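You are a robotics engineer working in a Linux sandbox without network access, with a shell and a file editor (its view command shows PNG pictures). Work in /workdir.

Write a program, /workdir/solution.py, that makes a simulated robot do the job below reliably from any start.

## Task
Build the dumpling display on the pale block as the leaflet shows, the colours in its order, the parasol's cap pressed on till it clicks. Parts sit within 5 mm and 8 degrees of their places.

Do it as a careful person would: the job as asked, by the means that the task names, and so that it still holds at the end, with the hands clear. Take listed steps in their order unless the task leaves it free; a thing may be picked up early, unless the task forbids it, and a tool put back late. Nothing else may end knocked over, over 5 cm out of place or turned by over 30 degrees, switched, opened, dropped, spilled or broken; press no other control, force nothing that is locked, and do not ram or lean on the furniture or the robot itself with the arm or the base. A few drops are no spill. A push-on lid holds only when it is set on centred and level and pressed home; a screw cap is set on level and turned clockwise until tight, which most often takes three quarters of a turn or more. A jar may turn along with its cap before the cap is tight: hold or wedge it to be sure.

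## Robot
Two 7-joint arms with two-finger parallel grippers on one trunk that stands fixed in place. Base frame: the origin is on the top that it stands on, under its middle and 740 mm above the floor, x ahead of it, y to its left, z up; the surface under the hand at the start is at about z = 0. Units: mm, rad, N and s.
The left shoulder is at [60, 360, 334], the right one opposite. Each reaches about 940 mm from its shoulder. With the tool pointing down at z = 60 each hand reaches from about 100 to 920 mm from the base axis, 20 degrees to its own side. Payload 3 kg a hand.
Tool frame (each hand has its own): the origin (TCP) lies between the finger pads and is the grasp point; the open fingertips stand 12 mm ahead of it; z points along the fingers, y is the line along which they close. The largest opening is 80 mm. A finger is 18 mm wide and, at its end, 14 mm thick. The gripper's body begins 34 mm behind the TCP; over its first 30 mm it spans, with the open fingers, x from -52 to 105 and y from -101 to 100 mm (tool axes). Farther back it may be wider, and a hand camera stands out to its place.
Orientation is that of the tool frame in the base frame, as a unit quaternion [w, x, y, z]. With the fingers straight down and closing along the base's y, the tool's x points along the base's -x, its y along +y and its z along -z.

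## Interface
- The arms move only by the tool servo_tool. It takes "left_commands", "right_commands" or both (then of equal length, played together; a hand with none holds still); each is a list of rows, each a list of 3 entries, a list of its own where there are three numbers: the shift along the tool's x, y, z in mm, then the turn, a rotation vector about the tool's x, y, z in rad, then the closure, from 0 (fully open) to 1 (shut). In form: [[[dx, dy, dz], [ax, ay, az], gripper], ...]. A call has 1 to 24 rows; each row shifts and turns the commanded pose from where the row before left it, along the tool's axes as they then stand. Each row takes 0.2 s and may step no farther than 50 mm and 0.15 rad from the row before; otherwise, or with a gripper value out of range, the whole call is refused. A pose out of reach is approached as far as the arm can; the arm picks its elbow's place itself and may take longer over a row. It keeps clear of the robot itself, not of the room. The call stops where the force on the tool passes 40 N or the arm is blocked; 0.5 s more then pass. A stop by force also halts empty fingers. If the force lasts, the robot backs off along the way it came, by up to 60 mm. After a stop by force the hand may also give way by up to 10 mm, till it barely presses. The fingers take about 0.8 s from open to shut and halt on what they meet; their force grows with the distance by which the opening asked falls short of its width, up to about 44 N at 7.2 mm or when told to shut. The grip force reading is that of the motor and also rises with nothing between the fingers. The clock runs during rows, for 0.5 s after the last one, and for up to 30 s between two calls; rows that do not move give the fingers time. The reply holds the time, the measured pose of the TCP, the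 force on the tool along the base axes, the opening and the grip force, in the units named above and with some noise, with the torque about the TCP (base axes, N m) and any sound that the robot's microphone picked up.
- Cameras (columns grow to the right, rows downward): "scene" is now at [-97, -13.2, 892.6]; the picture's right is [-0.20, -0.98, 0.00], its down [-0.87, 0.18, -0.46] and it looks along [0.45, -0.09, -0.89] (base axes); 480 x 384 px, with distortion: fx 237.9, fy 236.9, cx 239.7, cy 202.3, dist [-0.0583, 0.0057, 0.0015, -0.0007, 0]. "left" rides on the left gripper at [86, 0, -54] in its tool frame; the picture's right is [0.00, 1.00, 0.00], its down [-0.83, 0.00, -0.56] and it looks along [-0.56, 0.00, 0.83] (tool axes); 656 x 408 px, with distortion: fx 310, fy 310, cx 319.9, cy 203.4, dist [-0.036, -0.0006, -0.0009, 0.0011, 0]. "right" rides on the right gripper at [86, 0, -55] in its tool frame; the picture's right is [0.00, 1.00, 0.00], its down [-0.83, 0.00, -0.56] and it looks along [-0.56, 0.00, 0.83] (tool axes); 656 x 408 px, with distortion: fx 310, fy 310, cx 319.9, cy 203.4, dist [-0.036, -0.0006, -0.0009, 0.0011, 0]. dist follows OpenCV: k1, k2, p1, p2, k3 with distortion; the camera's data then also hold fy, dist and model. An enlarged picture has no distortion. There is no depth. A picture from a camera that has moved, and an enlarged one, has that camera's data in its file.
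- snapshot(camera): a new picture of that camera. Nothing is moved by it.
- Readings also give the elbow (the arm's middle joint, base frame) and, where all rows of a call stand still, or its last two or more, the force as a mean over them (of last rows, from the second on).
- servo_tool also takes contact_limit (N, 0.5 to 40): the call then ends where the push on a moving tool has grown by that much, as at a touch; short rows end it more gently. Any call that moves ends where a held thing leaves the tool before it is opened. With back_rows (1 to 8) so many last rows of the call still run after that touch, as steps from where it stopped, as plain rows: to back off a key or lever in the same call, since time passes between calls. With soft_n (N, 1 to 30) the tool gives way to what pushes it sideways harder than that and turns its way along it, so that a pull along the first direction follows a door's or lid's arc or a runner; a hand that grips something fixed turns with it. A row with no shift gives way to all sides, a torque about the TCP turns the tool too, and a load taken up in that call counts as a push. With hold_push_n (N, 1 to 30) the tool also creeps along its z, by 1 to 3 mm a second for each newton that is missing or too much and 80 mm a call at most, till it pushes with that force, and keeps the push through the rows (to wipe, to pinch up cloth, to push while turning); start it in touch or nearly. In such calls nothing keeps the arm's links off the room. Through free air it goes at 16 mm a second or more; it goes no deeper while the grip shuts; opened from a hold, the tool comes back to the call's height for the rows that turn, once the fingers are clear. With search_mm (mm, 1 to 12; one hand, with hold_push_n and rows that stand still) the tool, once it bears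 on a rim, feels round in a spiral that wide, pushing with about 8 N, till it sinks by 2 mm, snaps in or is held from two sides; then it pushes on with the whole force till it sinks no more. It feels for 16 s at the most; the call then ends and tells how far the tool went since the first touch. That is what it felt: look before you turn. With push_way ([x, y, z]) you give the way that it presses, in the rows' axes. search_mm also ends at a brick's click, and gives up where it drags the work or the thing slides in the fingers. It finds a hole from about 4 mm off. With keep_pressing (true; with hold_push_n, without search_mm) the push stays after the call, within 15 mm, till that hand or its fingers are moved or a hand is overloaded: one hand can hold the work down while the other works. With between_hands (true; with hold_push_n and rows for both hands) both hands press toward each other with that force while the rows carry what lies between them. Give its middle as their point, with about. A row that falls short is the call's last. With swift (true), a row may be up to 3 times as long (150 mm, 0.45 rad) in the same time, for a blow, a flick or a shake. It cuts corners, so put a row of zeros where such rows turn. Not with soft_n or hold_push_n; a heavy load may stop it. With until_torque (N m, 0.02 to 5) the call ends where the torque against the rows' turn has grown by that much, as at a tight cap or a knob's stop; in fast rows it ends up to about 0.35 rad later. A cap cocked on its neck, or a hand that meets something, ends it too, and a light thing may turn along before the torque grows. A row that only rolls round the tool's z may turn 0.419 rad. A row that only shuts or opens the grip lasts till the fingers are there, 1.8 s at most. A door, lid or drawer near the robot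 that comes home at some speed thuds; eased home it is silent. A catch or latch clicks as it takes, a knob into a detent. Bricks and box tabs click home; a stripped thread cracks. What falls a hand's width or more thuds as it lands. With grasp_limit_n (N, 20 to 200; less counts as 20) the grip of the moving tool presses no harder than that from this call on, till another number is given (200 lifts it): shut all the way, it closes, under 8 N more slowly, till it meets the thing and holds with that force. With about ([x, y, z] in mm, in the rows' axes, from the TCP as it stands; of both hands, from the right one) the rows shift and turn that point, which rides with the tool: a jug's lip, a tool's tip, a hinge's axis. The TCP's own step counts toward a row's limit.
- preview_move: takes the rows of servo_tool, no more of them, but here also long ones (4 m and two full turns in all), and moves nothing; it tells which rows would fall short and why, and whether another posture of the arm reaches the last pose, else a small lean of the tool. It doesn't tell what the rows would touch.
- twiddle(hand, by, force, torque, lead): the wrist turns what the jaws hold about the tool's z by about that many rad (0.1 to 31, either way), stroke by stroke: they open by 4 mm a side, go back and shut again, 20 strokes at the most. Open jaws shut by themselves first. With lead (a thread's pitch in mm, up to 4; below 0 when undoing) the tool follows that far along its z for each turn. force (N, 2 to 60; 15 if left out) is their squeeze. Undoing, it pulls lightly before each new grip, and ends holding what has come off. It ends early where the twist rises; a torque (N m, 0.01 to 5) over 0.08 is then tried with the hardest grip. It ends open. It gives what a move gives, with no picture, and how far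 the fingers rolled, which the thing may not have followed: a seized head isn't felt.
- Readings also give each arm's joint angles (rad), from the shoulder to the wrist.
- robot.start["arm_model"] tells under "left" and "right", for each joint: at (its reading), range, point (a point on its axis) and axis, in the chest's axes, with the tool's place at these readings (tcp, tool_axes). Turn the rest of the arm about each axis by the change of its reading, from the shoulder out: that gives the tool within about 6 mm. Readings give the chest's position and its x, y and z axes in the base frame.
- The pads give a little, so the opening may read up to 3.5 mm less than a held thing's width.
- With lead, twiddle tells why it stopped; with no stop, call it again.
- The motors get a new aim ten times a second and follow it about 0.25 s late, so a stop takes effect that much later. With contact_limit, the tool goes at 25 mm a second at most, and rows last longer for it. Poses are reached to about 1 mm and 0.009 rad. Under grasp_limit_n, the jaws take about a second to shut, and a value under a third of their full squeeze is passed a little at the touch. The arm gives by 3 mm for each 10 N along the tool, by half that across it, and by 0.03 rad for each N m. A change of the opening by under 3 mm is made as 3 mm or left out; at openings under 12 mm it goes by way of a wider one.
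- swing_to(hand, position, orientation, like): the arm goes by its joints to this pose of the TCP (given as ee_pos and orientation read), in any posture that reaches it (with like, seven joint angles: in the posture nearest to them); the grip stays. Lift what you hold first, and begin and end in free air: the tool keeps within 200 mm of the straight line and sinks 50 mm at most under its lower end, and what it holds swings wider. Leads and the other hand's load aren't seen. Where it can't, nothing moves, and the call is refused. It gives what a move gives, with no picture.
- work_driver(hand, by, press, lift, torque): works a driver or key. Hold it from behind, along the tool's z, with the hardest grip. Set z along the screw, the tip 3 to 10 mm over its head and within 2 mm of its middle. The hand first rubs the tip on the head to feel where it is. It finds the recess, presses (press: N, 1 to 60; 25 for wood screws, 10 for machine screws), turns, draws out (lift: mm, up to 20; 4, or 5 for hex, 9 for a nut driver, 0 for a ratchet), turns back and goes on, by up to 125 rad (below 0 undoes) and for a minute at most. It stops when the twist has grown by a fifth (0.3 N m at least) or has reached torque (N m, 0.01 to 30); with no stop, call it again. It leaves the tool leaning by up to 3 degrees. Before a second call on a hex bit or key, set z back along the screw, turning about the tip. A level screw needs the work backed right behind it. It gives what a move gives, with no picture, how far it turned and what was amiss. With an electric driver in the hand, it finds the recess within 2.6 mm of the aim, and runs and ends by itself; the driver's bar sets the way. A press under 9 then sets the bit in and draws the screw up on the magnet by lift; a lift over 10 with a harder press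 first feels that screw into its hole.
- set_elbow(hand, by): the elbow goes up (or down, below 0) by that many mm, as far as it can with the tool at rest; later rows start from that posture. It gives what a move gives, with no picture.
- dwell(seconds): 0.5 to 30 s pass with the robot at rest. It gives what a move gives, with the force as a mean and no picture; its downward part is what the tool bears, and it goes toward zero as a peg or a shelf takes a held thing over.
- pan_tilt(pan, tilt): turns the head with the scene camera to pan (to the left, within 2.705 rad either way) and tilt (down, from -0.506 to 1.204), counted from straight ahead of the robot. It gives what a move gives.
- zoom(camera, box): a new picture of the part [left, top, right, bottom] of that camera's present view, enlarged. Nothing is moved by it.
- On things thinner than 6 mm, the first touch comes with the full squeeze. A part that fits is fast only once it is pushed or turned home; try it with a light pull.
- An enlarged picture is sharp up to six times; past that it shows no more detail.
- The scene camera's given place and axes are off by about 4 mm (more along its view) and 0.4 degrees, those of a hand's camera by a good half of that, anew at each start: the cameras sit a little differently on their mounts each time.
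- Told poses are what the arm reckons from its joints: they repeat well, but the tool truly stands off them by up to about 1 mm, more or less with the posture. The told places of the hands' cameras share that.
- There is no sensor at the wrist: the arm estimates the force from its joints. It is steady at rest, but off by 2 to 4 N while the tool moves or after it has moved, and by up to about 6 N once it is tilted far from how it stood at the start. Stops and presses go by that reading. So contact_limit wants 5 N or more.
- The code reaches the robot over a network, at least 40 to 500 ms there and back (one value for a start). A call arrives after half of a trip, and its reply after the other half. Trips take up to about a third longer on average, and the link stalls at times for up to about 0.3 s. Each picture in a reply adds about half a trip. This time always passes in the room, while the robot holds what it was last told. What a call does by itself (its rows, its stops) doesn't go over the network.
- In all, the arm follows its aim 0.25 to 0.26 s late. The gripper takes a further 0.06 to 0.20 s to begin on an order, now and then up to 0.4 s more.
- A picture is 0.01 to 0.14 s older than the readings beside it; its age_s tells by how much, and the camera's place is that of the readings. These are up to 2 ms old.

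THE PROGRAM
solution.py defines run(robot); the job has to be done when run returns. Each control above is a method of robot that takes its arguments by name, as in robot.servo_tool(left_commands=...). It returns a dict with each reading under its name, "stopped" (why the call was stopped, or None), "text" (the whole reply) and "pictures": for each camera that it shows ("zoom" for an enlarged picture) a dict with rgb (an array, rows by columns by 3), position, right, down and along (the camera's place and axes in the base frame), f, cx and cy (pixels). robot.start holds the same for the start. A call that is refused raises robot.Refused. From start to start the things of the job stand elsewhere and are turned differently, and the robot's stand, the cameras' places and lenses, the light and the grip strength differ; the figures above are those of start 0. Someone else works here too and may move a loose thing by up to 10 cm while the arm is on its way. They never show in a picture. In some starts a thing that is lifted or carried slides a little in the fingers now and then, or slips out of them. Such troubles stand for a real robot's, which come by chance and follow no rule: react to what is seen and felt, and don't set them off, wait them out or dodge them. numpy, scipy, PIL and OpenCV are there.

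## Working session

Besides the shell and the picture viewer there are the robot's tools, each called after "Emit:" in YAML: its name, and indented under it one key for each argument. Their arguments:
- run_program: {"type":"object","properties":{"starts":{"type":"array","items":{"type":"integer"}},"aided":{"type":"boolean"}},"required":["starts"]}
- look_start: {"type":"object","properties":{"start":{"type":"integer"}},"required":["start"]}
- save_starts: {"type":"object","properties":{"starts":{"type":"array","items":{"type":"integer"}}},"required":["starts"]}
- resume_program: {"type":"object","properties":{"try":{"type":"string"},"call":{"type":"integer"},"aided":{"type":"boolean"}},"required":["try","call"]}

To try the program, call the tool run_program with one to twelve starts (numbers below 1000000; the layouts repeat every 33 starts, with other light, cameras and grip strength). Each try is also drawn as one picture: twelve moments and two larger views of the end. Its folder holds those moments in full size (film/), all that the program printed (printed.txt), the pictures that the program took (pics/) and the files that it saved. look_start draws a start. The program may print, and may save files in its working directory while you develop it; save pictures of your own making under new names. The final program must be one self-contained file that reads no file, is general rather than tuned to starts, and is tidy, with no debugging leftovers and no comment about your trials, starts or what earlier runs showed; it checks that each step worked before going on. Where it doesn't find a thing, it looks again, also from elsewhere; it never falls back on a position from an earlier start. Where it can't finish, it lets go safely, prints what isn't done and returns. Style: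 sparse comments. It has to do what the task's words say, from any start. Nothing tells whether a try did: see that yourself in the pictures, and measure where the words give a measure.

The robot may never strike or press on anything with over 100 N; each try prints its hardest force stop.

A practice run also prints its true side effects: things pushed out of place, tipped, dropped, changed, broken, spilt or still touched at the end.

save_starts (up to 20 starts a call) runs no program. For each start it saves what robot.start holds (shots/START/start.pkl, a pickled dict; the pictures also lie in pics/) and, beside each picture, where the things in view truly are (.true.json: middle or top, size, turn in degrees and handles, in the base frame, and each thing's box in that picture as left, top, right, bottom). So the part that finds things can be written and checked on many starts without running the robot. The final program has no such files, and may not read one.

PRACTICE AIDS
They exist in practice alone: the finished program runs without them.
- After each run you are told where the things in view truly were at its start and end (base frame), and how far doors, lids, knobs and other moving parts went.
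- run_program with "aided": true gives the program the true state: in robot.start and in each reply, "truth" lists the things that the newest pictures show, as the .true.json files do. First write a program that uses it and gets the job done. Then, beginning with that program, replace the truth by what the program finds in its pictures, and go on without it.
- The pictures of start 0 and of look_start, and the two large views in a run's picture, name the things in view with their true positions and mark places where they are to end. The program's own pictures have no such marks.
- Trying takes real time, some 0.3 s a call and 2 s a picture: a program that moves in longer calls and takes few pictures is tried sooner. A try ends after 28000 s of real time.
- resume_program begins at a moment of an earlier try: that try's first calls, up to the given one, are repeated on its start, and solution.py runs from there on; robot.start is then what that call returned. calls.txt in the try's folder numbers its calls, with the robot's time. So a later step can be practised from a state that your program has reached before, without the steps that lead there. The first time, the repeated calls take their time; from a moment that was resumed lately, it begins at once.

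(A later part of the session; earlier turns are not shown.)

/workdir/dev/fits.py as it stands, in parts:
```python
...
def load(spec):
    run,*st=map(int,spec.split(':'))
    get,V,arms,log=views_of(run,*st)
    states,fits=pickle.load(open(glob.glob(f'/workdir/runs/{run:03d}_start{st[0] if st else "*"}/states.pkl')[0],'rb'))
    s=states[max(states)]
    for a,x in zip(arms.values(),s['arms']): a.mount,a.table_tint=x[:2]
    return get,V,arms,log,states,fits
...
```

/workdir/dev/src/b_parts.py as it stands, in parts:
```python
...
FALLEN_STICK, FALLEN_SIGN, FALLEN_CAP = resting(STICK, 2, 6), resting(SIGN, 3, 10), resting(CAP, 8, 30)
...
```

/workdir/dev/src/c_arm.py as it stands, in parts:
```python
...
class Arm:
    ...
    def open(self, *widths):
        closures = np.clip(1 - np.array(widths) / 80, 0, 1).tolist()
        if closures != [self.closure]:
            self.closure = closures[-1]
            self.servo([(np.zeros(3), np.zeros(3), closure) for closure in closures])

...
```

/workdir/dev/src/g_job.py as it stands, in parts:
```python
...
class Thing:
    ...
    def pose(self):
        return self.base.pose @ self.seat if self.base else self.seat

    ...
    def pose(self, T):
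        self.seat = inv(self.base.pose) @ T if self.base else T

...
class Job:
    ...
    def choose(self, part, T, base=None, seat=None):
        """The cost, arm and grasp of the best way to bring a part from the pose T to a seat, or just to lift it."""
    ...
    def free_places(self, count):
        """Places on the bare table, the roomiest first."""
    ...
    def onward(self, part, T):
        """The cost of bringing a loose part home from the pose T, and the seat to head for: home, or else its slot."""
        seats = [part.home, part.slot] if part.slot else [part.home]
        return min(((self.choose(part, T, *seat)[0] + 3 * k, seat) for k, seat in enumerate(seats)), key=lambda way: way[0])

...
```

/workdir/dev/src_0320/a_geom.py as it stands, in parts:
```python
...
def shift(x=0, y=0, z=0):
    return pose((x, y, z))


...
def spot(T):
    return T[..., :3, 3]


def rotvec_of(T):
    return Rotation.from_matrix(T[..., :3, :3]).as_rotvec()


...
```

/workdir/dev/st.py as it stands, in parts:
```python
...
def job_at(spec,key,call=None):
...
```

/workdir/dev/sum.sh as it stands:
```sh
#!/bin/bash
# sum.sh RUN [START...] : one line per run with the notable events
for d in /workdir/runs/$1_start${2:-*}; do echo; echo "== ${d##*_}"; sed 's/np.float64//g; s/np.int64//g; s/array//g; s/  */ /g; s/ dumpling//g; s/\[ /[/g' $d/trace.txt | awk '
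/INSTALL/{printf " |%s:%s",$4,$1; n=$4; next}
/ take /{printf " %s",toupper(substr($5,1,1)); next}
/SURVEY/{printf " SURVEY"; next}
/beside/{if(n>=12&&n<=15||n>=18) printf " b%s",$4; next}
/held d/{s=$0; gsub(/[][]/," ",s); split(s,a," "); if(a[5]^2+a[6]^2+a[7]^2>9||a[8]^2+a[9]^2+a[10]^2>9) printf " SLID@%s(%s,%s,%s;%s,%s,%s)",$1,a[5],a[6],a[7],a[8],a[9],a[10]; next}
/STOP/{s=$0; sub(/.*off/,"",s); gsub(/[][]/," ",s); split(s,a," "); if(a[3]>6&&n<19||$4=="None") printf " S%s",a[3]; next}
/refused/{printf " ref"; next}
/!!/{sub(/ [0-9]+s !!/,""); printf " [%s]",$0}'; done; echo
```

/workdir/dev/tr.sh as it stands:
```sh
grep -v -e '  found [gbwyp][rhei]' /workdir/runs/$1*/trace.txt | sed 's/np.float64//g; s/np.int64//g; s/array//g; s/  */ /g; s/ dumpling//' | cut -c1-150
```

View /tmp/o.png

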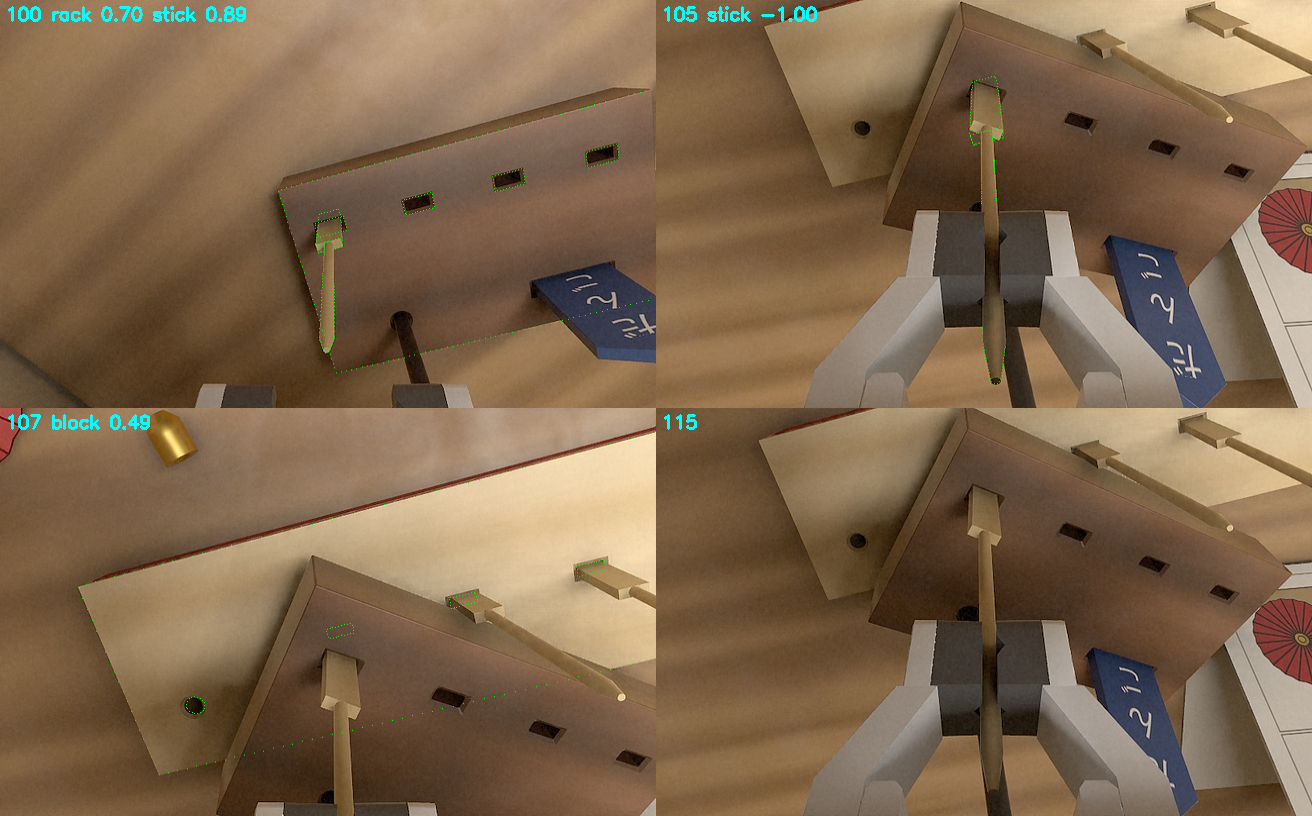

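```bash
cd /workdir; dev/tr.sh 039_start44 | awk '$1>=405 && $1<=470' | head -60; python3 - <<'E'
import pickle,numpy as np
s0,log=pickle.load(open('runs/039_start44/log.pkl','rb'))[:2]
for i in range(418,436):
    n,k,r,t=log[i-1][:4]
    if isinstance(r,dict) and 'right_ee_pos' in r and n!='zoom':
        print(i,n,k.get('position',''),r['right_ee_pos'],r['right_contact_force'],r['right_gripper_width'],r['right_joint angles'],r['stopped'],r.get('heard',''))
    else: print(i,n,str(r)[:150] if n!='zoom' else '')
E
```

```text
407 718s fit cap 0.76 d [ 0.5 -0.4 0. ] [-0. -0. 0.6]
407 718s fit cap 0.49 d [ 0.8 -0.6 0. ] [-0. -0. 1.1]
407 718s fit cap 0.76 d [ 0.5 -0.4 0. ] [-0. -0. 0.6]
408 722s slide 9 off [-0. -0.8 -0.1] F [-0.3, -0.9, 1.3] w 32.4 
409 724s took w 19.5 inhand [ -0.5 10.1 9.5 29.4 110.5 -110.7]
410 725s give cap None
412 727s held d [ 0.4 -0. -0.1] [ 0.1 0.1 -0.1]
416 732s settled [-0.3 -1. -1. ]
417 734s slide 8 STOP off [ 0. -0.8 3.5] F [0.8, -1.1, 1.8] w 19.5 
420 737s fit cap 0.74 d [-0.7 0.9 0. ] [ 0. 0. -0.2]
420 737s beside 328.7 base None
420 737s INSTALL 19 cap
420 737s take cap right [ -8.9 0. 14. 0. 120. 0. ] at [ 475. -411.3 8. ]
424 743s fit cap 0.71 d [-0.5 0.7 0. ] [-0. 0. -0.1]
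424 743s fit cap 0.42 d [-0.1 1.5 -0. ] [-0. 0. 0.]
424 743s fit cap 0.71 d [-0.5 0.7 0. ] [-0. 0. -0.1]
425 746s slide 9 off [0.1 0.3 0.5] F [-0.4, 0.3, 2.0] w 27.7 
426 748s took w 15.2 inhand [ 7.3 0.1 14.9 -0. -120. -0.1]
427 749s give cap pole
429 753s !! swing the right arm was stopped on its way
429 753s !! give the right arm was stopped on its way
429 753s give cap None
429 753s !! give the cap slipped out
429 753s SURVEY 1
435 760s fixtures block [209.6 -45.1 -90. ] leaflet [478.3 -44. 0.2] tray [286.1 307.2 -94.3] rack [ 260.2 -338.6 -83.4] ((597.6925151221217), (644))
436 760s found cap (([ 529.8, -442.6, 0. ]), ([0., 0., 1.]))
436 760s SURVEY 1
439 760s fixtures block [209.6 -45.1 -90. ] leaflet [478.4 -43.9 0.2] tray [286.1 307.1 -94.4] rack [ 260.1 -338.6 -83.3] ((597.6925151221217), (644))
440 760s found cap (([ 529.8, -442.6, 0. ]), ([0., 0., 1.]))
440 760s SURVEY 1
443 760s fixtures block [209.6 -45.1 -90. ] leaflet [478.4 -44. 0.2] tray [286.1 307.1 -94.4] rack [ 260. -338.5 -83.4] ((597.6925151221217), (644))
444 760s found cap (([ 529.8, -442.6, 0. ]), ([0., 0., 1.]))
444 760s SURVEY 1
447 760s fixtures block [209.6 -45.1 -90. ] leaflet [478.4 -44. 0.2] tray [286.1 307.2 -94.3] rack [ 260.1 -338.5 -83.4] ((597.6925151221217), (644))
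448 760s found cap (([ 529.9, -442.6, 0. ]), ([0., 0., 1.]))
448 760s SURVEY 1
451 760s fixtures block [209.6 -45.1 -90. ] leaflet [478.4 -43.9 0.2] tray [286.1 307.2 -94.4] rack [ 260.2 -338.5 -83.4] ((597.6925151221217), (644))
452 760s found cap (([ 529.8, -442.7, 0. ]), ([0., 0., 1.]))
452 760s SURVEY 1
455 760s fixtures block [209.6 -45.1 -90. ] leaflet [478.4 -43.9 0.2] tray [286.1 307.1 -94.3] rack [ 260.1 -338.6 -83.5] ((597.6925151221217), (644))
456 760s found cap (([ 529.8, -442.5, 0. ]), ([0., 0., 1.]))
456 760s SURVEY 1
459 760s fixtures block [209.6 -45.1 -90. ] leaflet [478.4 -44. 0.2] tray [286.1 307.1 -94.4] rack [ 260.2 -338.5 -83.3] ((597.6925151221217), (644))
460 760s found cap (([ 529.8, -442.6, 0. ]), ([0., 0., 1.]))
418 servo_tool  [472.1, -420.7, 17.4] [0.4, -1.0, 1.7] 31.6 [-0.168, 0.415, 0.009, 2.47, 0.187, 0.497, 0.195] None 
419 servo_tool  [472.2, -421.3, 72.7] [0.4, -0.1, -0.6] 31.6 [-0.155, 0.251, -0.009, 2.505, 0.157, 0.625, 0.223] None 
420 zoom 
421 servo_tool  [472.4, -421.4, 72.5] [0.5, -0.1, -0.5] 27.7 [-0.157, 0.255, -0.009, 2.503, 0.159, 0.627, 0.222] None 
422 swing_to [450.02507717309953, -444.7402441165529, 137.76187006275745] [449.9, -445.2, 138.0] [-0.2, 0.1, -0.5] 27.7 [-0.227, -0.042, -0.042, 2.73, 1.037, 0.513, 0.962] None 
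423 swing_to [468.0, -423.4641016151378, 71.89230484541326] [468.3, -423.4, 71.5] [-2.3, 0.2, 1.0] 27.7 [-0.106, 0.222, -0.105, 2.601, 1.326, 0.534, 0.646] None 
424 zoom 
425 servo_tool  [467.5, -422.5, 17.4] [-0.4, 0.3, 2.0] 27.7 [-0.127, 0.401, -0.073, 2.519, 1.51, 0.52, 0.454] None 
426 servo_tool  [467.5, -422.5, 17.3] [-0.5, 0.4, 1.8] 15.2 [-0.127, 0.401, -0.073, 2.519, 1.51, 0.52, 0.454] None 
427 servo_tool  [466.4, -423.6, 72.5] [-0.8, -0.7, -0.3] 15.2 [-0.108, 0.215, -0.103, 2.606, 1.325, 0.532, 0.648] None 
428 swing_to [308.03554782700166, -253.2774872085069, 320.0] [475.1, -356.3, 151.3] [-0.4, 1.4, 0.2] 0.0 [-0.016, -0.038, -0.051, 2.676, 0.913, 0.578, 0.56] stopped (right hand): the held thing left the tool; the commanded pose is now the measured one thud
429 swing_to [466.4, -423.6, 72.5] [466.6, -423.8, 72.1] [-0.5, 1.0, 0.8] 0.0 [-0.101, 0.218, -0.112, 2.606, 1.335, 0.536, 0.641] None 
430 servo_tool  [466.6, -423.3, 72.3] [-0.6, 1.1, 1.0] 0.0 [-0.101, 0.216, -0.112, 2.606, 1.333, 0.534, 0.639] None 
431 swing_to [326.6925510415251, -317.7034049178915, 320.0] [326.7, -317.9, 319.9] [0.5, 0.8, 0.7] 0.0 [-0.117, -0.721, -0.14, 2.794, 0.534, 1.431, 0.293] None 
432 swing_to [400.0, -340.0, 600.0] [400.4, -339.7, 600.4] [1.5, -0.4, 1.5] 0.0 [0.086, -0.293, -0.031, 1.642, 0.017, 2.21, 0.065] None 
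433 snapshot {'stopped': None, 'text': 'taken', 'taken': '', 'pictures': {'scene': {'position': array([-100.9,   -9.2,  888.7]), 'right': array([-0.1526, -0.9883, 
434 snapshot {'stopped': None, 'text': 'taken', 'taken': '', 'pictures': {'left': {'position': array([343.3, 340.3, 685. ]), 'right': array([-5.0e-04,  1.0e+00,  2
435 snapshot {'stopped': None, 'text': 'taken', 'taken': '', 'pictures': {'right': {'position': array([ 344. , -340.2,  685.3]), 'right': array([-0.001,  1.   , -0
```

View /workdir/runs/039_start44/film.png

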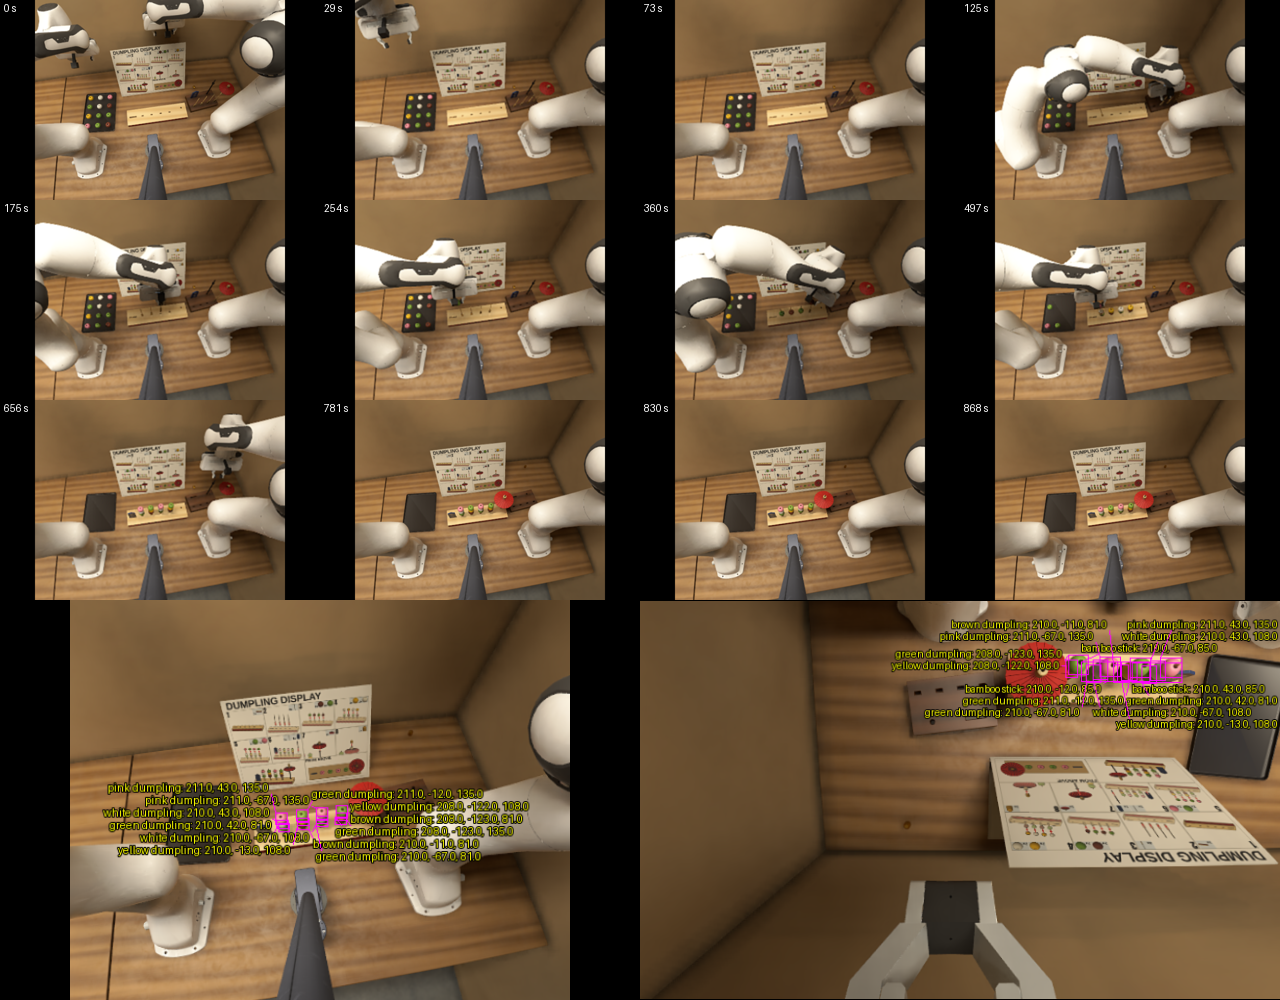

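```bash
cd /workdir; cat dev/src/f_find.py; cat dev/ed.py; cat dev/build.sh
```

```text
# ---------------------------------------------------------------- finding things

TABLE = (70, 720), (-700, 620)


def table_grid(step, area=TABLE):
    return np.stack(np.meshgrid(*[np.arange(*span, step) for span in area], [0], indexing="ij"), -1)[:, :, 0]


def covers(shape, T, places, margin=0):
    return (np.abs(apply(inv(T), places)) < shape.corners[0].max(0) + margin)[:, :2].all(1)


def peaks(merits, places, apart, count):
    """Indices of the places with the best merits, no two of them near each other."""
    merits, best = merits.copy(), []
    while len(best) < count and len(merits) and merits.max() > 0:
        best.append(merits.argmax())
        merits[norm(places - places[best[-1]], axis=1) < apart] = 0
    return best


def border_of(face):
    return face[:, None] + (np.roll(face, -1, 0) - face)[:, None] * np.linspace(.1, .9, 6)[:, None]


def contrasts(views, mix, face, places, yaws, gap):
    """For each place and yaw, how much a flat face stands out from its surroundings in a mix of the colours."""
    sides = np.roll(face, -1, 0) - face
    inward = unit(np.cross(np.cross(sides[0], sides[1]), sides))[:, None]
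    probes = border_of(face) + np.multiply.outer([gap, -gap], inward)
    merits = np.zeros((len(places), len(yaws)))
    for view in views:
        layers = np.dstack([cv2.GaussianBlur(view.logs @ np.float32(mix), (0, 0), gap / 8), view.open_parts()])
        for merit, yaw in zip(merits.T, yaws):
            inner, outer = view.sample(layers, view.project(places[:, None, None] + apply(spin(Z, yaw), probes)[:, None]))
            contrast = (np.tanh(2.5 * (inner - outer)[..., 0]) * (inner * outer)[..., 1]).mean(2)
            merit += contrast.mean(1) + .5 * contrast.min(1)
    return merits


FIXTURE_LOOKS = {
    "block": ((0, 1, 0), rectangle(360, 96, DECK), np.arange(-102, -77, 6)),
    "leaflet": ((-1, 0, 1.6), PAGE, np.arange(-18, 19, 6)),
    "tray": ((-1.5, 0, 1.2), rectangle(198, 262, 10), np.arange(-130, -49, 8)),
    "rack": ((-2, 0, 1), rectangle(186, 118, DECK * .6), np.arange(-138, -41, 8))}


def find_fixture(views, name, figure, others):
    """Where a fixture stands in wide views, clear of the others (shape, pose); None if it does not show."""
    mix, face, yaws = FIXTURE_LOOKS[name]
    places = table_grid(14).reshape(-1, 3)
    for shape, T in others:
        places = places[~covers(shape, T, places, 40)]
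    merits = contrasts(views, mix, face, places, yaws, 12)
    fits = []
    for i in peaks(merits.max(1) - max(.4, .6 * merits.max()), places, 60, 4):
        nearby = places[i] + table_grid(3, [(-15, 16)] * 2).reshape(-1, 3)
        fine_yaws = yaws[merits[i].argmax()] + np.arange(-6, 7, 1.5)
        fine = contrasts(views, mix, face, nearby, fine_yaws, 6)
        j, k = np.unravel_index(fine.argmax(), fine.shape)
        guess = pose(nearby[j]) @ spin(Z, fine_yaws[k])
        for view in views[1:]:
            shown = view.sample(view.open_parts(), view.project(apply(guess, border_of(face)))).mean()
            T, support = locate({view: ()}, figure, guess, (12, 12, 0, 0, 0, .06), floor=FIXTURES[name].length - 3)
            fits.append(((support - .3) * fine.max() * shown, T))
    score, T = max(fits, key=lambda fit: fit[0], default=(0, None))
    return T if score > .04 else None


def find_wall(views, way, distances, spans, behind):
    """How far off a wall stands in this direction, from the dark line at its foot."""
    strip = np.multiply.outer(distances, way)[:, None] + np.multiply.outer(spans, np.abs(np.cross(way, Z)))
    dips = []
    for view in views:
        shade, free = np.moveaxis(view.sample(np.dstack([view.logs[..., 1], view.open_parts(behind)]),
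                                              view.project(strip)), 2, 0)
        dips.append((np.minimum(shade[:-8], shade[8:]) - shade[4:-4]) * free[:-8] * free[8:])
    depth = np.clip(dips, -.1, .3).sum((0, 2))
    return distances[4 + depth.argmax()]


def tints(logs):
    return logs @ np.float32([[1, 0, 0], [-1, -1, 1], [0, 1, 0]])


def table_tint(view):
    return np.median(view.sample(tints(view.logs), view.project(table_grid(10, ((150, 520), (-480, 480))))), (0, 1))


TINT_SPREAD = np.float32([.17, .25, .4])
SHADED_HUES = {"green": (-.38, -.58), "brown": (.33, 0), "white": (-.16, .22), "yellow": (.03, -1.12), "pink": (.3, .37)}


def tint_gap(view, logs, tint):
    return norm((tints(logs) - view.arm.table_tint - np.float32(tint)) / TINT_SPREAD, axis=-1)


def core(shape, points):
    return points * [.55, .55, .8] + Z * shape.length * .1


def colour_of(view, shape, T):
    line = Outline(view, shape, T, view.open_parts())
    points = core(shape, line.points[line.outer]) if line.outer.any() else [Z * shape.length / 2]
    return np.median(view.sample(view.logs, view.project(apply(T, points))), 0)


def has_tint(view, kind, T):
    """Whether the part at this pose has its kind's tint, and no dumpling of another colour is more like it."""
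    logs = colour_of(view, kind.shape, T)
    rivals = [rival for rival in DUMPLINGS.values() if rival.shape is kind.shape]
    return tint_gap(view, logs, kind.tint) <= min([3.4, *[tint_gap(view, logs, rival.tint) for rival in rivals]])


def is_other_colour(view, kind, T):
    """Whether a dumpling right under the hand, perhaps in its shadow, is clearly not of this kind."""
    hue = (tints(colour_of(view, DUMPLING, T)) - view.arm.table_tint)[:2]
    gaps = {DUMPLINGS[colour]: norm((hue - shaded) / TINT_SPREAD[:2]) for colour, shaded in SHADED_HUES.items()}
    return gaps[kind] > min(gaps.values()) + .9


def changed(view, before, places):
    """Those of the places that look different than they did in an earlier view."""
    now = view.sample(view.image, view.project(places))
    low, high = (before.sample(spread(before.image, np.ones((3, 3))), before.project(places))
                 for spread in (cv2.erode, cv2.dilate))
    now *= np.median((low + high + 2) / (2 * now + 2), 0)
    return places[np.maximum(now - high, low - now).max(1) > 6]


def scan(view, kind, places, behind):
    """Likely spots of a loose part in a view from above: for each its merit, and poses with the likeliest first."""
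    leeway = 2.5 if kind in (STICKS, POLES) else 1  # so thin a part takes on the tint around it
    like = np.exp(-.5 * (tint_gap(view, view.logs, kind.tint) / leeway) ** 2) * view.open_parts(behind, 0)
    rests = [*kind.rests, *kind.odd_rests]
    middle = apply(rests[0], Z * kind.shape.length / 2)
    places = places[view.sample(cv2.dilate(like, np.ones((9, 9))), view.project(places + middle)) > .25]
    merits = np.zeros((len(places), len(rests)), np.float32)
    for k, rest in enumerate(rests):
        line = Outline(view, kind.shape, pose(view.eye * [1, 1, 0]) @ rest, np.ones_like(like))
        some = np.flatnonzero(line.outer)[::max(1, line.outer.sum() // 20)]
        rim, inside = apply(rest, line.points[some]), apply(rest, core(kind.shape, line.points[some]))
        for batch in np.array_split(np.arange(len(places)), len(places) // 4000 + 1):
            edged = view.edginess(view.project(places[batch, None] + rim), line.normals[some], 0).mean(1) ** 2
            batch, edged = batch[edged > .015], edged[edged > .015]
            merits[batch, k] = edged * view.sample(like, view.project(places[batch, None] + inside)).mean(1)
    spots = []
    for i in peaks(merits.max(1) - .015, places, max(22, kind.shape.length / 3), 8):
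        around = norm(places - places[i], axis=1) < 10
        local = merits[around] * np.where(np.arange(len(rests)) < len(kind.rests), 2, 1)
        likely = [k for k in np.argsort(-local.max(0)) if local[:, k].max() > local.max() / 6]
        spots.append((merits[i].max(), [(pose(places[around][local[:, k].argmax()]) @ rests[k], k >= len(kind.rests))
                                        for k in likely]))
    return spots
A,B,C,D,E_,F,G=[f'/workdir/dev/src/{n}.py' for n in 'a_geom b_parts c_arm d_plan e_vision f_find g_job'.split()]
def sub(f,a,b,new):
    s=open(f).read(); i=s.index(a); j=s.index(b,i) if b else len(s); open(f,'w').write(s[:i]+new+s[j:])
def rep(f,a,new):
    s=open(f).read(); assert a in s,(f,a); open(f,'w').write(s.replace(a,new))
#!/bin/bash
# build.sh [final | FOLDER CALL]
cd /workdir
if [ "$1" = final ]; then python3 -c "
import glob
open('solution.py','w').write('\n\n'.join(open(f).read().strip('\n')+'\n' for f in sorted(glob.glob('dev/src/[a-z]_*.py'))))"; exit; fi
cat dev/src/[a-z]_*.py dev/rec.py dev/tail.py > solution.py
if [ "$1" = survey ]; then sed -i "s/^SURVEY = False/SURVEY = True/" solution.py; elif [ -n "$1" ]; then sed -i "s/^RESUME = None/RESUME = ('$1', $2)/" solution.py; fi
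python3 -m py_compile solution.py
```

```bash
cd /workdir; python3 - <<'E'
from dev.st import *
import time
states,fits=pickle.load(open('runs/039_start44/states.pkl','rb')); print(list(states)[-4:])
j=job_at('39:44',420,436)
c=j.cap; c.base=None; c.seat=shift(529.8,-442.6,0)
t=time.time()
r=j.choose(c,c.pose); print('lift',r[0],r[1] and r[1].side, r[2] and np.r_[spot(r[2].tool),np.degrees(rotvec_of(r[2].tool))].round())
print('home',j.choose(c,c.pose,*c.home)[0],time.time()-t)
for p in j.free_places(5):
    st=pose(p); print(p, j.onward(c,st)[0], j.choose(c,c.pose,None,st)[0], [round(j.onward(c,pose(p)@r)[0],1) for r in FALLEN_CAP[::3]])
E
```

```text
[367, 387, 403, 420]
lift 7.053862904304179 right [  0.   0.  14.   0. 180.   0.]
home inf 0.6132194995880127
[ 430 -380    0] inf 11.398997276628428 [np.float64(5.0), np.float64(4.6), np.float64(6.0), inf]
[510 260   0] 15.561251391806065 inf [inf, inf, inf, inf]
[510 380   0] 5.067767650302709 inf [inf, inf, inf, np.float64(6.1)]
[ 510 -300    0] inf inf [inf, inf, inf, inf]
[430 460   0] 5.264457816716734 inf [np.float64(4.4), np.float64(5.1), np.float64(4.3), np.float64(5.2)]
```

```bash
cd /workdir; dev/sum.sh 039 | cut -c1-900; dev/tr.sh 039_start33 | sed -n '/INSTALL 18/,/INSTALL 19/p' | cut -c1-120 | head -90
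```

```text
== start33
 SURVEY |0:47 R |1:65 R |2:82 R |3:99 R |4:116 R |5:134 L |6:151 L |7:167 R |8:184 L |9:201 R |10:217 L |11:233 L |12:249 L b2.7 |13:267 L b3.3 |14:285 L SLID@296(0.6,-1.,1.8;4.7,3.1,1.6) b2.9 |15:310 L b1.7 |16:328 R |17:347 R |18:363 L S38. S38. S38.1 S38. S37.8 S38.1 S37.9 [440 give the canopy does not go in] [440 give no room for the left hand] SURVEY L b1.9 R b293.1 |19:503 R b1.2
== start35
 SURVEY |0:45 R |1:62 R |2:76 R |3:94 R |4:109 L |5:126 L |6:144 R |7:162 R |8:178 L |9:194 L |10:210 L |11:225 L |12:241 L b3.7 L b0.4 |13:268 R b0.9 |14:287 L b1.0 |15:305 L b3.0 |16:323 R S14.5 |17:357 R |18:376 R b1.7 |19:396 R b0.7
== start38
 SURVEY |0:46 R |1:63 L S21.8 |2:94 R |3:113 R |4:131 R |5:148 L |6:165 L |7:181 L |8:197 L |9:213 L |10:228 L |11:244 L |12:259 L b0.9 |13:276 L b1.9 |14:293 R b3.1 |15:312 L b2.9 |16:330 R |17:349 R |18:367 R b1.0 |19:387 R b1.0
== start42
 SURVEY |0:47 R |1:65 R |2:82 R |3:100 R |4:119 L |5:136 L |6:151 L SLID@162(0.2,1.8,1.1;-5.4,-0.1,1.) |7:173 L |8:189 L |9:205 L |10:221 L |11:238 L SLID@249(-0.3,1.3,1.1;-3.2,0.4,-0.7) |12:256 L b1.2 |13:273 L b1.5 |14:290 L b0.4 |15:310 L b4.0 L b1.5 |16:337 R S14.5 |17:365 R |18:384 R b0.7 R b232.5 |19:422 R b1.4
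== start43
 SURVEY |0:47 R |1:65 R |2:82 R |3:100 R SLID@111(-0.6,0.3,-1.8;1.,-0.7,-3.5) |4:121 L |5:138 L |6:154 L |7:170 L |8:186 L |9:201 L |10:217 L |11:233 L |12:248 L b1.8 |13:266 L b1.1 |14:285 L b1.2 |15:304 L b3.2 |16:322 R S14. S14.4 |17:362 R |18:380 R b1.5 R [406 grip the fingers did not get the cap] |19:406 SURVEY R b0.8
== start44
 SURVEY |0:51 L |1:71 L S22.7 S22.5 |2:105 L |3:121 L |4:142 L |5:159 L |6:175 R |7:196 L |8:213 L |9:229 L |10:244 L |11:259 R |12:276 L b1.2 |13:295 L b0.5 |14:312 L b0.9 |15:329 L b2.1 |16:347 L |17:367 R |18:387 R b0.8 R b328.7 |19:420 R [429 swing the right arm was stopped on its way] [429 give the right arm was stopped on its way] [429 give the cap slipped out] SURVEY SURVEY SURVEY SURVEY SURVEY SURVEY SURVEY
== start49
 SURVEY |0:49 R |1:66 R |2:82 R |3:100 R |4:118 R |5:135 L |6:152 L |7:168 L |8:184 L |9:200 R |10:217 L |11:236 L |12:252 L b0.1 |13:271 L b0.7 |14:288 L b0.5 |15:306 L b2.2 |16:326 R |17:344 R |18:361 L b1.4 R [386 grip the fingers did not get the cap] |19:386 R [390 grip the fingers did not get the cap] R b294.7 L b0.9
== start53
 SURVEY |0:48 R |1:66 R |2:80 R |3:97 R S34.9 SLID@117(3.7,0.4,0.4;-0.2,1.3,0.1) S50. S50. SLID@141(15.2,2.3,-6.9;-1.5,6.,2.8) S30.2 S60.9 S30. S59.9 S30.1 S59.1 SLID@183(1.2,-0.3,-0.7;-2.4,-1.7,22.1) S28.3 S51.7 [197 give the stick does not go in] [197 give no room for the right hand] [199 swing the right arm was stopped on its way] [202 give the stick slipped out] SURVEY SURVEY SURVEY SURVEY SURVEY SURVEY SURVEY
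363 625s INSTALL 18 canopy
364 630s take canopy left [ 0. 0. 36.4 0. 150. 0. ] at [ 193.6 -357.5 0. ]
368 638s fit canopy 0.57 d [-0.9 -1.4 0.4] [0. 0. 0.]
369 642s slide 9 off [-0.1 -0.3 -0.3] F [0.9, -0.4, 0.1] w 28.9 
370 643s took w 16.3 inhand [ 18.2 -0.3 31.3 0. -149.8 -0.3]
371 645s give canopy pole
375 648s held d [0. 0. 0.] [ 0. -0. -0.]
377 651s fit block 0.42 d [0. 0. 0.] [0. 0. 0.]
377 651s fit pole 0.42 d [0. 0. 0.] [-0. 0. -0.]
378 653s settled [ 0.1 0. -0.5]
379 656s slide 8 STOP off [-0. -0.7 38. ] F [0.7, -0.4, 2.5] w 15.9 
384 660s held d [0. 0. 0.] [ 0. -0. -0.]
386 662s fit block 0.42 d [0. 0. 0.] [0. 0. 0.]
386 662s fit pole 0.42 d [0. 0. 0.] [ 0. 0. -0.]
390 667s settled [ 0.3 -0.6 0.4]
391 670s slide 8 STOP off [-0.1 -1.3 38. ] F [-0.4, 0.8, 1.9] w 15.9 
394 672s held d [0. 0. 0.] [ 0. -0. -0.]
396 674s fit block 0.42 d [0. 0. 0.] [0. 0. 0.]
396 674s fit pole 0.78 d [-0.6 0. -0.1] [-0.1 0.2 -0. ]
398 678s settled [ 0.1 -0. 0.4]
399 681s slide 8 STOP off [ 0.3 -0.9 38.1] F [0.1, 0.2, 0.1] w 15.9 
404 685s held d [0. 0. 0.] [ 0. -0. -0.]
406 687s fit block 0.42 d [0. 0. 0.] [0. 0. 0.]
406 687s fit pole 0.42 d [0. 0. 0.] [0. 0. 0.]
409 691s settled [-0.1 -0.1 0.1]
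410 694s slide 8 STOP off [ 0.3 -0.6 38. ] F [0.2, -0.2, 0.8] w 15.9 
415 698s held d [0. 0. 0.] [ 0. -0. -0.]
417 701s fit block 0.42 d [0. 0. 0.] [0. 0. 0.]
417 701s fit pole 0.42 d [0. 0. 0.] [0. 0. 0.]
419 704s settled [-0.2 -0.1 -0. ]
420 706s slide 8 STOP off [ 0. -1.1 37.8] F [-0.4, -0.8, 2.2] w 15.9 
425 711s held d [0. 0. 0.] [ 0. -0. -0.]
427 713s fit block 0.42 d [0. 0. 0.] [0. 0. 0.]
427 713s fit pole 0.42 d [0. 0. 0.] [ 0. -0. 0.]
428 715s settled [-0.1 -0.3 -0.1]
429 718s slide 8 STOP off [ 0.5 -1.2 38.1] F [-0.6, -0.5, 2.1] w 15.9 
434 722s held d [0. 0. 0.] [ 0. -0. -0.]
436 724s fit block 0.42 d [0. 0. 0.] [0. 0. 0.]
436 724s fit pole 0.42 d [0. 0. 0.] [ 0. -0. 0.]
438 727s settled [-0.2 0.1 0.5]
439 730s slide 8 STOP off [ 0.2 -1. 37.9] F [0.1, -0.9, 3.3] w 15.9 
440 731s !! give the canopy does not go in
440 731s give canopy None
440 731s !! give no room for the left hand
442 765s give canopy None
446 768s held d [0. 0. 0.] [ 0. -0. -0.]
450 773s settled [-0.2 0.2 1.2]
451 775s slide 8 STOP off [ 0.8 -0.7 3.5] F [-0.4, -0.5, 2.3] w 15.9 
453 778s SURVEY 1
459 786s fixtures block [360.1 -95. -89.9] leaflet [597.7 -57.2 2. ] tray [ 312.1 252.8 -113.1] rack [ 420.5 -431.6 -103
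461 786s fit canopy 0.23 d [ 5. 8.9 -1.1] [-0.4 0.3 0. ]
461 786s fit canopy 0.24 d [-3.2 -2.2 0.3] [ 0.3 0.4 -0. ]
462 786s found canopy (([514. , 422.2, 0.1]), ([0., 0., 1.]))
463 786s found cap (([ 538.8, -319.1, 8. ]), ([-0.5, -0.9, 0. ]))
463 786s take canopy left [ 0. 0. 33.5 0. 180. 0. ] at [514. 422.2 0.1]
466 799s fit canopy 0.60 d [-4. -3.2 -0.2] [0. 0. 0.]
467 803s slide 9 off [ 0.8 -0.2 0.1] F [-0.4, 0.4, 0.1] w 28.9 
468 804s took w 16.3 inhand [ 0.8 -0.5 33.7 0.4 -180. -0.4]
469 806s give canopy pole
472 812s held d [ 0.2 0.7 -0.4] [-0.2 -1.2 0.1]
474 814s fit block 0.72 d [-1.6 0.5 -0. ] [0. 0. 0.]
474 814s fit pole 0.86 d [ 0.6 -0.3 -0.2] [-0. 0.2 0.1]
478 820s settled [ 0.3 0.1 -0.2]
479 825s slide 8 off [-0.1 -0.8 3.4] F [0.8, 0.5, 5.9] w 16.3 
482 828s fit block 0.42 d [0. 0. 0.] [ 0. 0. -0.]
482 828s fit pole 0.62 d [-1.1 -0.6 0.2] [0.1 0.1 0.2]
482 828s fit canopy 0.63 d [ 0.6 -0. 1. ] [-0.1 0.1 0. ]
482 828s beside 1.9 base [0. 0.4]
483 839s take cap right [ 3.5 8.9 10. -29.6 -110.4 110.4] at [ 538.8 -319.1 8. ]
487 844s fit cap 0.96 d [ 0.5 -1.6 0. ] [ 0. -0. 0.1]
487 844s fit cap 0.55 d [ 0.7 -1.3 -0. ] [ 0. -0. 0.1]
487 844s fit cap 0.96 d [ 0.5 -1.6 0. ] [ 0. -0. 0.1]
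488 849s slide 9 off [-0.4 -0.3 0.2] F [0.0, 0.6, 1.1] w 31.8 
489 850s took w 19.2 inhand [ -1.6 10.5 9.7 29.4 110.5 -110.4]
490 851s give cap None
495 881s held d [-0. -0.5 -0.3] [-0.1 0. 0.1]
499 886s settled [ 0.6 -0.2 0.4]
500 888s slide 8 STOP off [0.9 0.2 3. ] F [-0.2, 0.2, 0.2] w 19.2 
503 891s fit cap 0.90 d [0. 0.2 0.1] [0. 0. 0.5]
503 891s beside 293.1 base None
503 891s INSTALL 19 cap
```

```bash
cd /workdir; python3 - 39:33 368 375 377 396 472 474 < dev/fits.py; cat dev/src/e_vision.py
```

```text
# ---------------------------------------------------------------- vision

CAMERA = shift(85.7, 0, -54.9) @ spin(Y, -34.2) @ spin(Z, 90)
FINGER_PIECES = [np.array(list(itertools.product((-9.5, 9.5), (0, 15), (-8, 11)))),
                 np.array([(x, y, z) for x in (-11.5, 11.5) for y, z in ((7, -8), (17, -8), (14, -27), (28, -27))]),
                 np.array(list(itertools.product((-12, 12), (0, 28), (-36, -26))))]


class View:
    """A picture with its camera, and the fingers that stand in it. A hand's camera is placed by way of the tool."""

    def __init__(self, picture, arm=None):
        self.rgb = np.ascontiguousarray(picture["rgb"], np.uint8)
        self.size = np.array(self.rgb.shape[1::-1])
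        axes = np.transpose([picture["right"], picture["down"], picture["along"]])
        self.told = arm.pose @ CAMERA if arm else pose(picture["position"], Rotation.from_matrix(axes).as_rotvec())
        self.focal = np.array([picture["f"], picture.get("fy", picture["f"])], float)
        self.middle = np.array([picture["cx"], picture["cy"]], float)
        self.lens = np.array(picture.get("dist", np.zeros(5)), float)
        self.image = cv2.GaussianBlur(self.rgb.astype(np.float32), (0, 0), .7)
        self.logs = np.log(self.image + 6)
        self.slopes = {}
        self.grain = max(.06, float(np.median(np.sqrt(self.tensor(0)[..., [0, 2]].sum(2)))))
        self.arm, self.fingers = arm, []
        if arm:
            self.tool = arm.pose
            self.fingers = [apply(arm.pose, (piece + Y * arm.width / 2) * [1, side, 1])
                            for piece in FINGER_PIECES for side in (1, -1)]
        self.place(arm.mount if arm else np.zeros(6))

    def place(self, mount):
        self.camera = self.told @ pose(mount[:3], mount[3:])
        self.eye = spot(self.camera)

    def from_tool(self):
        """Changes over to the tool's frame."""
        back = inv(self.tool)
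        self.camera, self.eye = back @ self.camera, apply(back, self.eye)
        self.fingers = [apply(back, piece) for piece in self.fingers]
        return self

    def project(self, points):
        v = (np.asarray(points, float) - self.eye) @ self.camera[:3, :3]
        depth = np.maximum(v[..., 2], 1)
        x, y = v[..., 0] / depth, v[..., 1] / depth
        r = np.minimum(x * x + y * y, 2.5)
        k1, k2, p1, p2, k3 = self.lens
        gain = 1 + r * (k1 + r * (k2 + r * k3))
        bent = [x * gain + 2 * p1 * x * y + p2 * (r + 2 * x * x), y * gain + p1 * (r + 2 * y * y) + 2 * p2 * x * y]
        return np.clip(np.stack(bent, -1) * self.focal + self.middle, -2e4, 2e4)

    def sample(self, image, uv):
        flat = np.resize(uv.astype(np.float32), (uv.size // 2000 + 1, 1000, 2))
        values = cv2.remap(image, flat, None, cv2.INTER_LINEAR, borderMode=cv2.BORDER_REPLICATE)
        return values.reshape(-1, *image.shape[2:])[:uv.size // 2].reshape(uv.shape[:-1] + image.shape[2:])

    def hull(self, points):
        return cv2.convexHull(self.project(points).astype(np.float32), returnPoints=False)[:, 0]

    def open_parts(self, pieces=(), margin=2):
        """A map that is 1 where neither the fingers nor these convex pieces are in the way."""
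        free = np.ones(self.rgb.shape[:2], np.uint8)
        for piece in [*self.fingers, *pieces]:
            if ((piece - self.eye) @ self.camera[:3, 2]).min() > 5:
                cv2.fillConvexPoly(free, self.project(piece)[self.hull(piece)].round().astype(np.int32), 0)
        free[[0, -1]] = free[:, [0, -1]] = 0
        return cv2.erode(free, np.ones((2 * margin + 1,) * 2, np.uint8)).astype(np.float32)

    def tensor(self, blur):
        if blur not in self.slopes:
            image = np.sqrt((cv2.GaussianBlur(self.image, (0, 0), blur) if blur else self.image) + 6)
            du, dv = (cv2.Sobel(image, cv2.CV_32F, a, 1 - a) * (1 + blur) / 8 for a in (1, 0))
            self.slopes[blur] = np.stack([(du * du).sum(2), (du * dv).sum(2), (dv * dv).sum(2)], -1)
        return self.slopes[blur]

    def edginess(self, uv, normals, blur):
        """From 0 to 1: how clearly an edge with these normals runs through these pixels."""
        a, b, c = np.moveaxis(self.sample(self.tensor(blur), uv), -1, 0)
        u, v = normals[..., 0], normals[..., 1]
        across = np.maximum(a * u * u + 2 * b * u * v + c * v * v, 0)
        strength = np.maximum(np.sqrt(across) - np.sqrt(np.maximum(a + c - across, 0)), 0)
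        return strength / (strength + 3 * self.grain)

    def edges(self, uv, normals, reach):
        """The offset of the best edge along each normal, and how far it is to be trusted."""
        offsets = np.arange(-reach - 1, reach + 1.1, .5)
        lines = uv[:, None] + normals[:, None] * offsets[:, None]
        along = normals[:, None, ::-1] * [1, -1]
        profile = sum(self.sample(self.image, lines + along * k) for k in (-1.5, 0, 1.5)) / 3
        slope = norm((profile[:, 2:] - profile[:, :-2]) / (2 * np.sqrt(profile.mean(1, keepdims=True) + 6)), axis=2)
        before, here, after = slope[:, :-2], slope[:, 1:-1], slope[:, 2:]
        offsets = offsets[2:-2]
        merit = here * ((here >= before) & (here > after))
        pick = np.arange(len(uv)), np.argmax(np.sqrt(merit) * np.exp(-.7 * (offsets / reach) ** 2), 1)
        shifted = (before - after)[pick] / np.minimum((before - 2 * here + after)[pick], -1e-6) / 4
        return offsets[pick[1]] + np.clip(shifted, -.5, .5), merit[pick] ** 2 / (merit[pick] ** 2 + (2 * self.grain) ** 2)


class Outline:
    """Points, in a shape's own frame, on those of its edges that a view shows."""

    def __init__(self, view, figure, T, free, floor=-np.inf):
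        self.view = view
        eye = apply(inv(T), view.eye)
        loops = [hull[view.hull(apply(T, hull))] for hull in figure.hulls]
        loops += [mark for mark, facing in figure.marks if unit(eye - mark.mean(0)) @ facing > .15]
        rows = [np.zeros((0, 7))]
        for k, loop in enumerate(loops):
            uv, sides = view.project(apply(T, loop)), np.roll(loop, -1, 0) - loop
            run = np.r_[0, np.cumsum(np.minimum(norm(np.roll(uv, -1, 0) - uv, axis=1), 900))]
            side, share = np.divmod(np.interp(np.arange(1.5, run[-1], max(3, run[-1] / 200)), run, np.arange(len(run))), 1)
            side = side.astype(int)
            rows.append(np.c_[loop[side] + sides[side] * share[:, None], unit(sides[side]), np.full(len(side), k)])
        rows = np.vstack(rows)
        places = apply(T, rows[:, :3])
        rows = rows[(view.sample(free, view.project(places)) > .5) & (places[:, 2] > floor)]
        rows = rows[~figure.hides(rows[:, :3], eye)]
        self.points, self.outer = rows[:, :3], rows[:, 6] < len(figure.hulls)
        self.pixels = self.seen_at(T)
        self.normals = unit(view.project(apply(T, self.points + .05 * rows[:, 3:6])) - self.pixels)[:, ::-1] * [1, -1]
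        sort = (np.arctan2(*self.normals.T) / np.pi * 4).round().astype(int) % 8 + 8 * rows[:, 6].astype(int)
        self.weights = np.bincount(sort, minlength=1)[sort] ** -.5

    def thinned(self, count):
        some = np.linspace(0, len(self.points) - 1, min(count, len(self.points))).astype(int)
        for name in "points", "outer", "pixels", "normals", "weights":
            setattr(self, name, getattr(self, name)[some])
        return self

    def seen_at(self, T):
        return self.view.project(apply(T, self.points))

    def slide(self, T):
        return ((self.seen_at(T) - self.pixels) * self.normals).sum(-1)


def in_sight(view, figure, T, behind=(), floor=-np.inf):
    return len(Outline(view, figure, T, view.open_parts(behind), floor).points) > 55


def robust_step(slopes, offsets, trust, so_far, reach):
    """Least squares in units of the prior's spread, paying ever less heed to stray edges."""
    step = np.zeros(slopes.shape[1])
    for scale in np.geomspace(reach, max(.6, reach / 4), 5):
        weighted = slopes.T * trust / (1 + ((offsets - slopes @ step) / scale) ** 2) ** 2
        step = np.linalg.solve(weighted @ slopes + np.eye(len(step)), weighted @ offsets - so_far)
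    return step


def locate(sights, figure, guess, spread, frame=None, floor=-np.inf):
    """Fits a figure to the edges in views; gives its pose and the share of its outline that was found.

    sights: for each view, the hulls that stand in its way.
    spread: how far the guess may be off (shift, then turn in rad) along the axes of frame.
    """
    frame = guess if frame is None else frame
    spread, local = np.array(spread, float), inv(frame) @ guess
    free = {view: view.open_parts(behind) for view, behind in sights.items()}

    def moved(x):
        return frame @ pose(x[..., :3] * spread[:3], x[..., 3:6] * spread[3:]) @ local

    def outlines(T):
        lines = [Outline(view, figure, T, free[view], floor) for view in sights]
        return [line for line in lines if len(line.points) >= 8]

    def refine(x):
        x = np.r_[x, 0]
        for reach in (3, 2, 1.5):
            lines = outlines(moved(x))
            if not lines:
                return guess, 0., -1
            offsets, trust = np.hstack([line.view.edges(line.pixels, line.normals, reach) for line in lines])
            nudged = moved(x + .01 * np.eye(7)[:6])
            slopes = np.vstack([np.c_[line.slide(nudged).T * 100, line.outer * .5] for line in lines])
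            offsets = offsets - slopes[:, 6] * x[6]
            step = robust_step(slopes, offsets, trust, x, reach)
            x = x + step
        found = trust * np.exp(-.5 * ((offsets - slopes @ step) / .7) ** 2)
        support = np.average(found, weights=np.hstack([line.weights for line in lines]))
        return moved(x), support, support - .004 * x @ x

    lines = [line.thinned(110) for line in outlines(guess)]
    if not lines:
        return guess, 0.
    swing = np.max([norm(line.seen_at(moved(np.eye(6))) - line.pixels, axis=2).mean(1) for line in lines], 0) + 1e-6
    rng = np.random.default_rng(0)
    tries = rng.normal(size=(2500, 6)) * 1.3 * (spread > 0)
    for blur in (8, 4, 2, 1, 0):
        if blur > max(2, swing.max() / 4):
            continue
        pixels = [line.seen_at(moved(tries)) for line in lines]
        edged = np.hstack([line.view.edginess(uv, line.normals, blur) for line, uv in zip(lines, pixels)])
        merit = np.average(edged, 1, np.hstack([line.weights for line in lines]))
        order = np.argsort(.004 * (tries ** 2).sum(1) - merit)[:200]
        apart = cdist(*[np.hstack(pixels)[order].reshape(len(order), -1)] * 2) > (1.5 + blur) * np.sqrt(edged.shape[1])
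        best = [0]
        for i in range(len(order)):
            if len(best) < min(3 + 4 * blur, 11) and apart[i, best].all():
                best.append(i)
        tries = tries[order[best]]
        if blur:
            scatter = np.minimum(.4, .7 * blur / swing) * (spread > 0)
            tries = np.vstack([tries, (tries + rng.normal(size=(90, 1, 6)) * scatter).reshape(-1, 6)])
    return max((refine(x) for x in tries), key=lambda fit: fit[2])[:2]


def calibrate(views, block):
    """Finds how the hand cameras sit on their mounts, and the block, from several views of it."""
    arms = list(dict.fromkeys(view.arm for view in views))
    spread = np.r_[10, 10, .5, .05, np.tile([3, 3, 3, .005, .005, .005], len(arms))]

    def arrange(x):
        x = x * spread
        for arm, mount in zip(arms, x[4:].reshape(-1, 6)):
            arm.mount = mount
        for view in views:
            view.place(view.arm.mount)
        return block @ pose(x[:3], Z * x[3])

    arrange(np.zeros(len(spread)))
    fits = [locate({view: ()}, BLOCK, block, (8, 8, 3, .004, .004, .015)) for view in views]
    fits = [(view, Outline(view, BLOCK, T, view.open_parts())) for view, (T, support) in zip(views, fits) if support > .4]
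    if any(sum(view.arm is arm for view, _ in fits) < 2 for arm in arms):
        raise Trouble("the hand cameras do not see the block")
    x = np.zeros(len(spread))
    for reach in (30, 10, 4, 2, 1.5):
        found = [view.edges(line.pixels, line.normals, 1.5) for view, line in fits]

        def slides(x):
            T = arrange(x)
            return np.concatenate([line.slide(T) for _, line in fits])

        now = slides(x)
        slopes = np.transpose([slides(x + .01 * e) - now for e in np.eye(len(x))]) * 100
        offsets, trust = np.hstack(found)
        x = x + robust_step(slopes, offsets - now, trust * .1, x, reach)
    return arrange(x)
```

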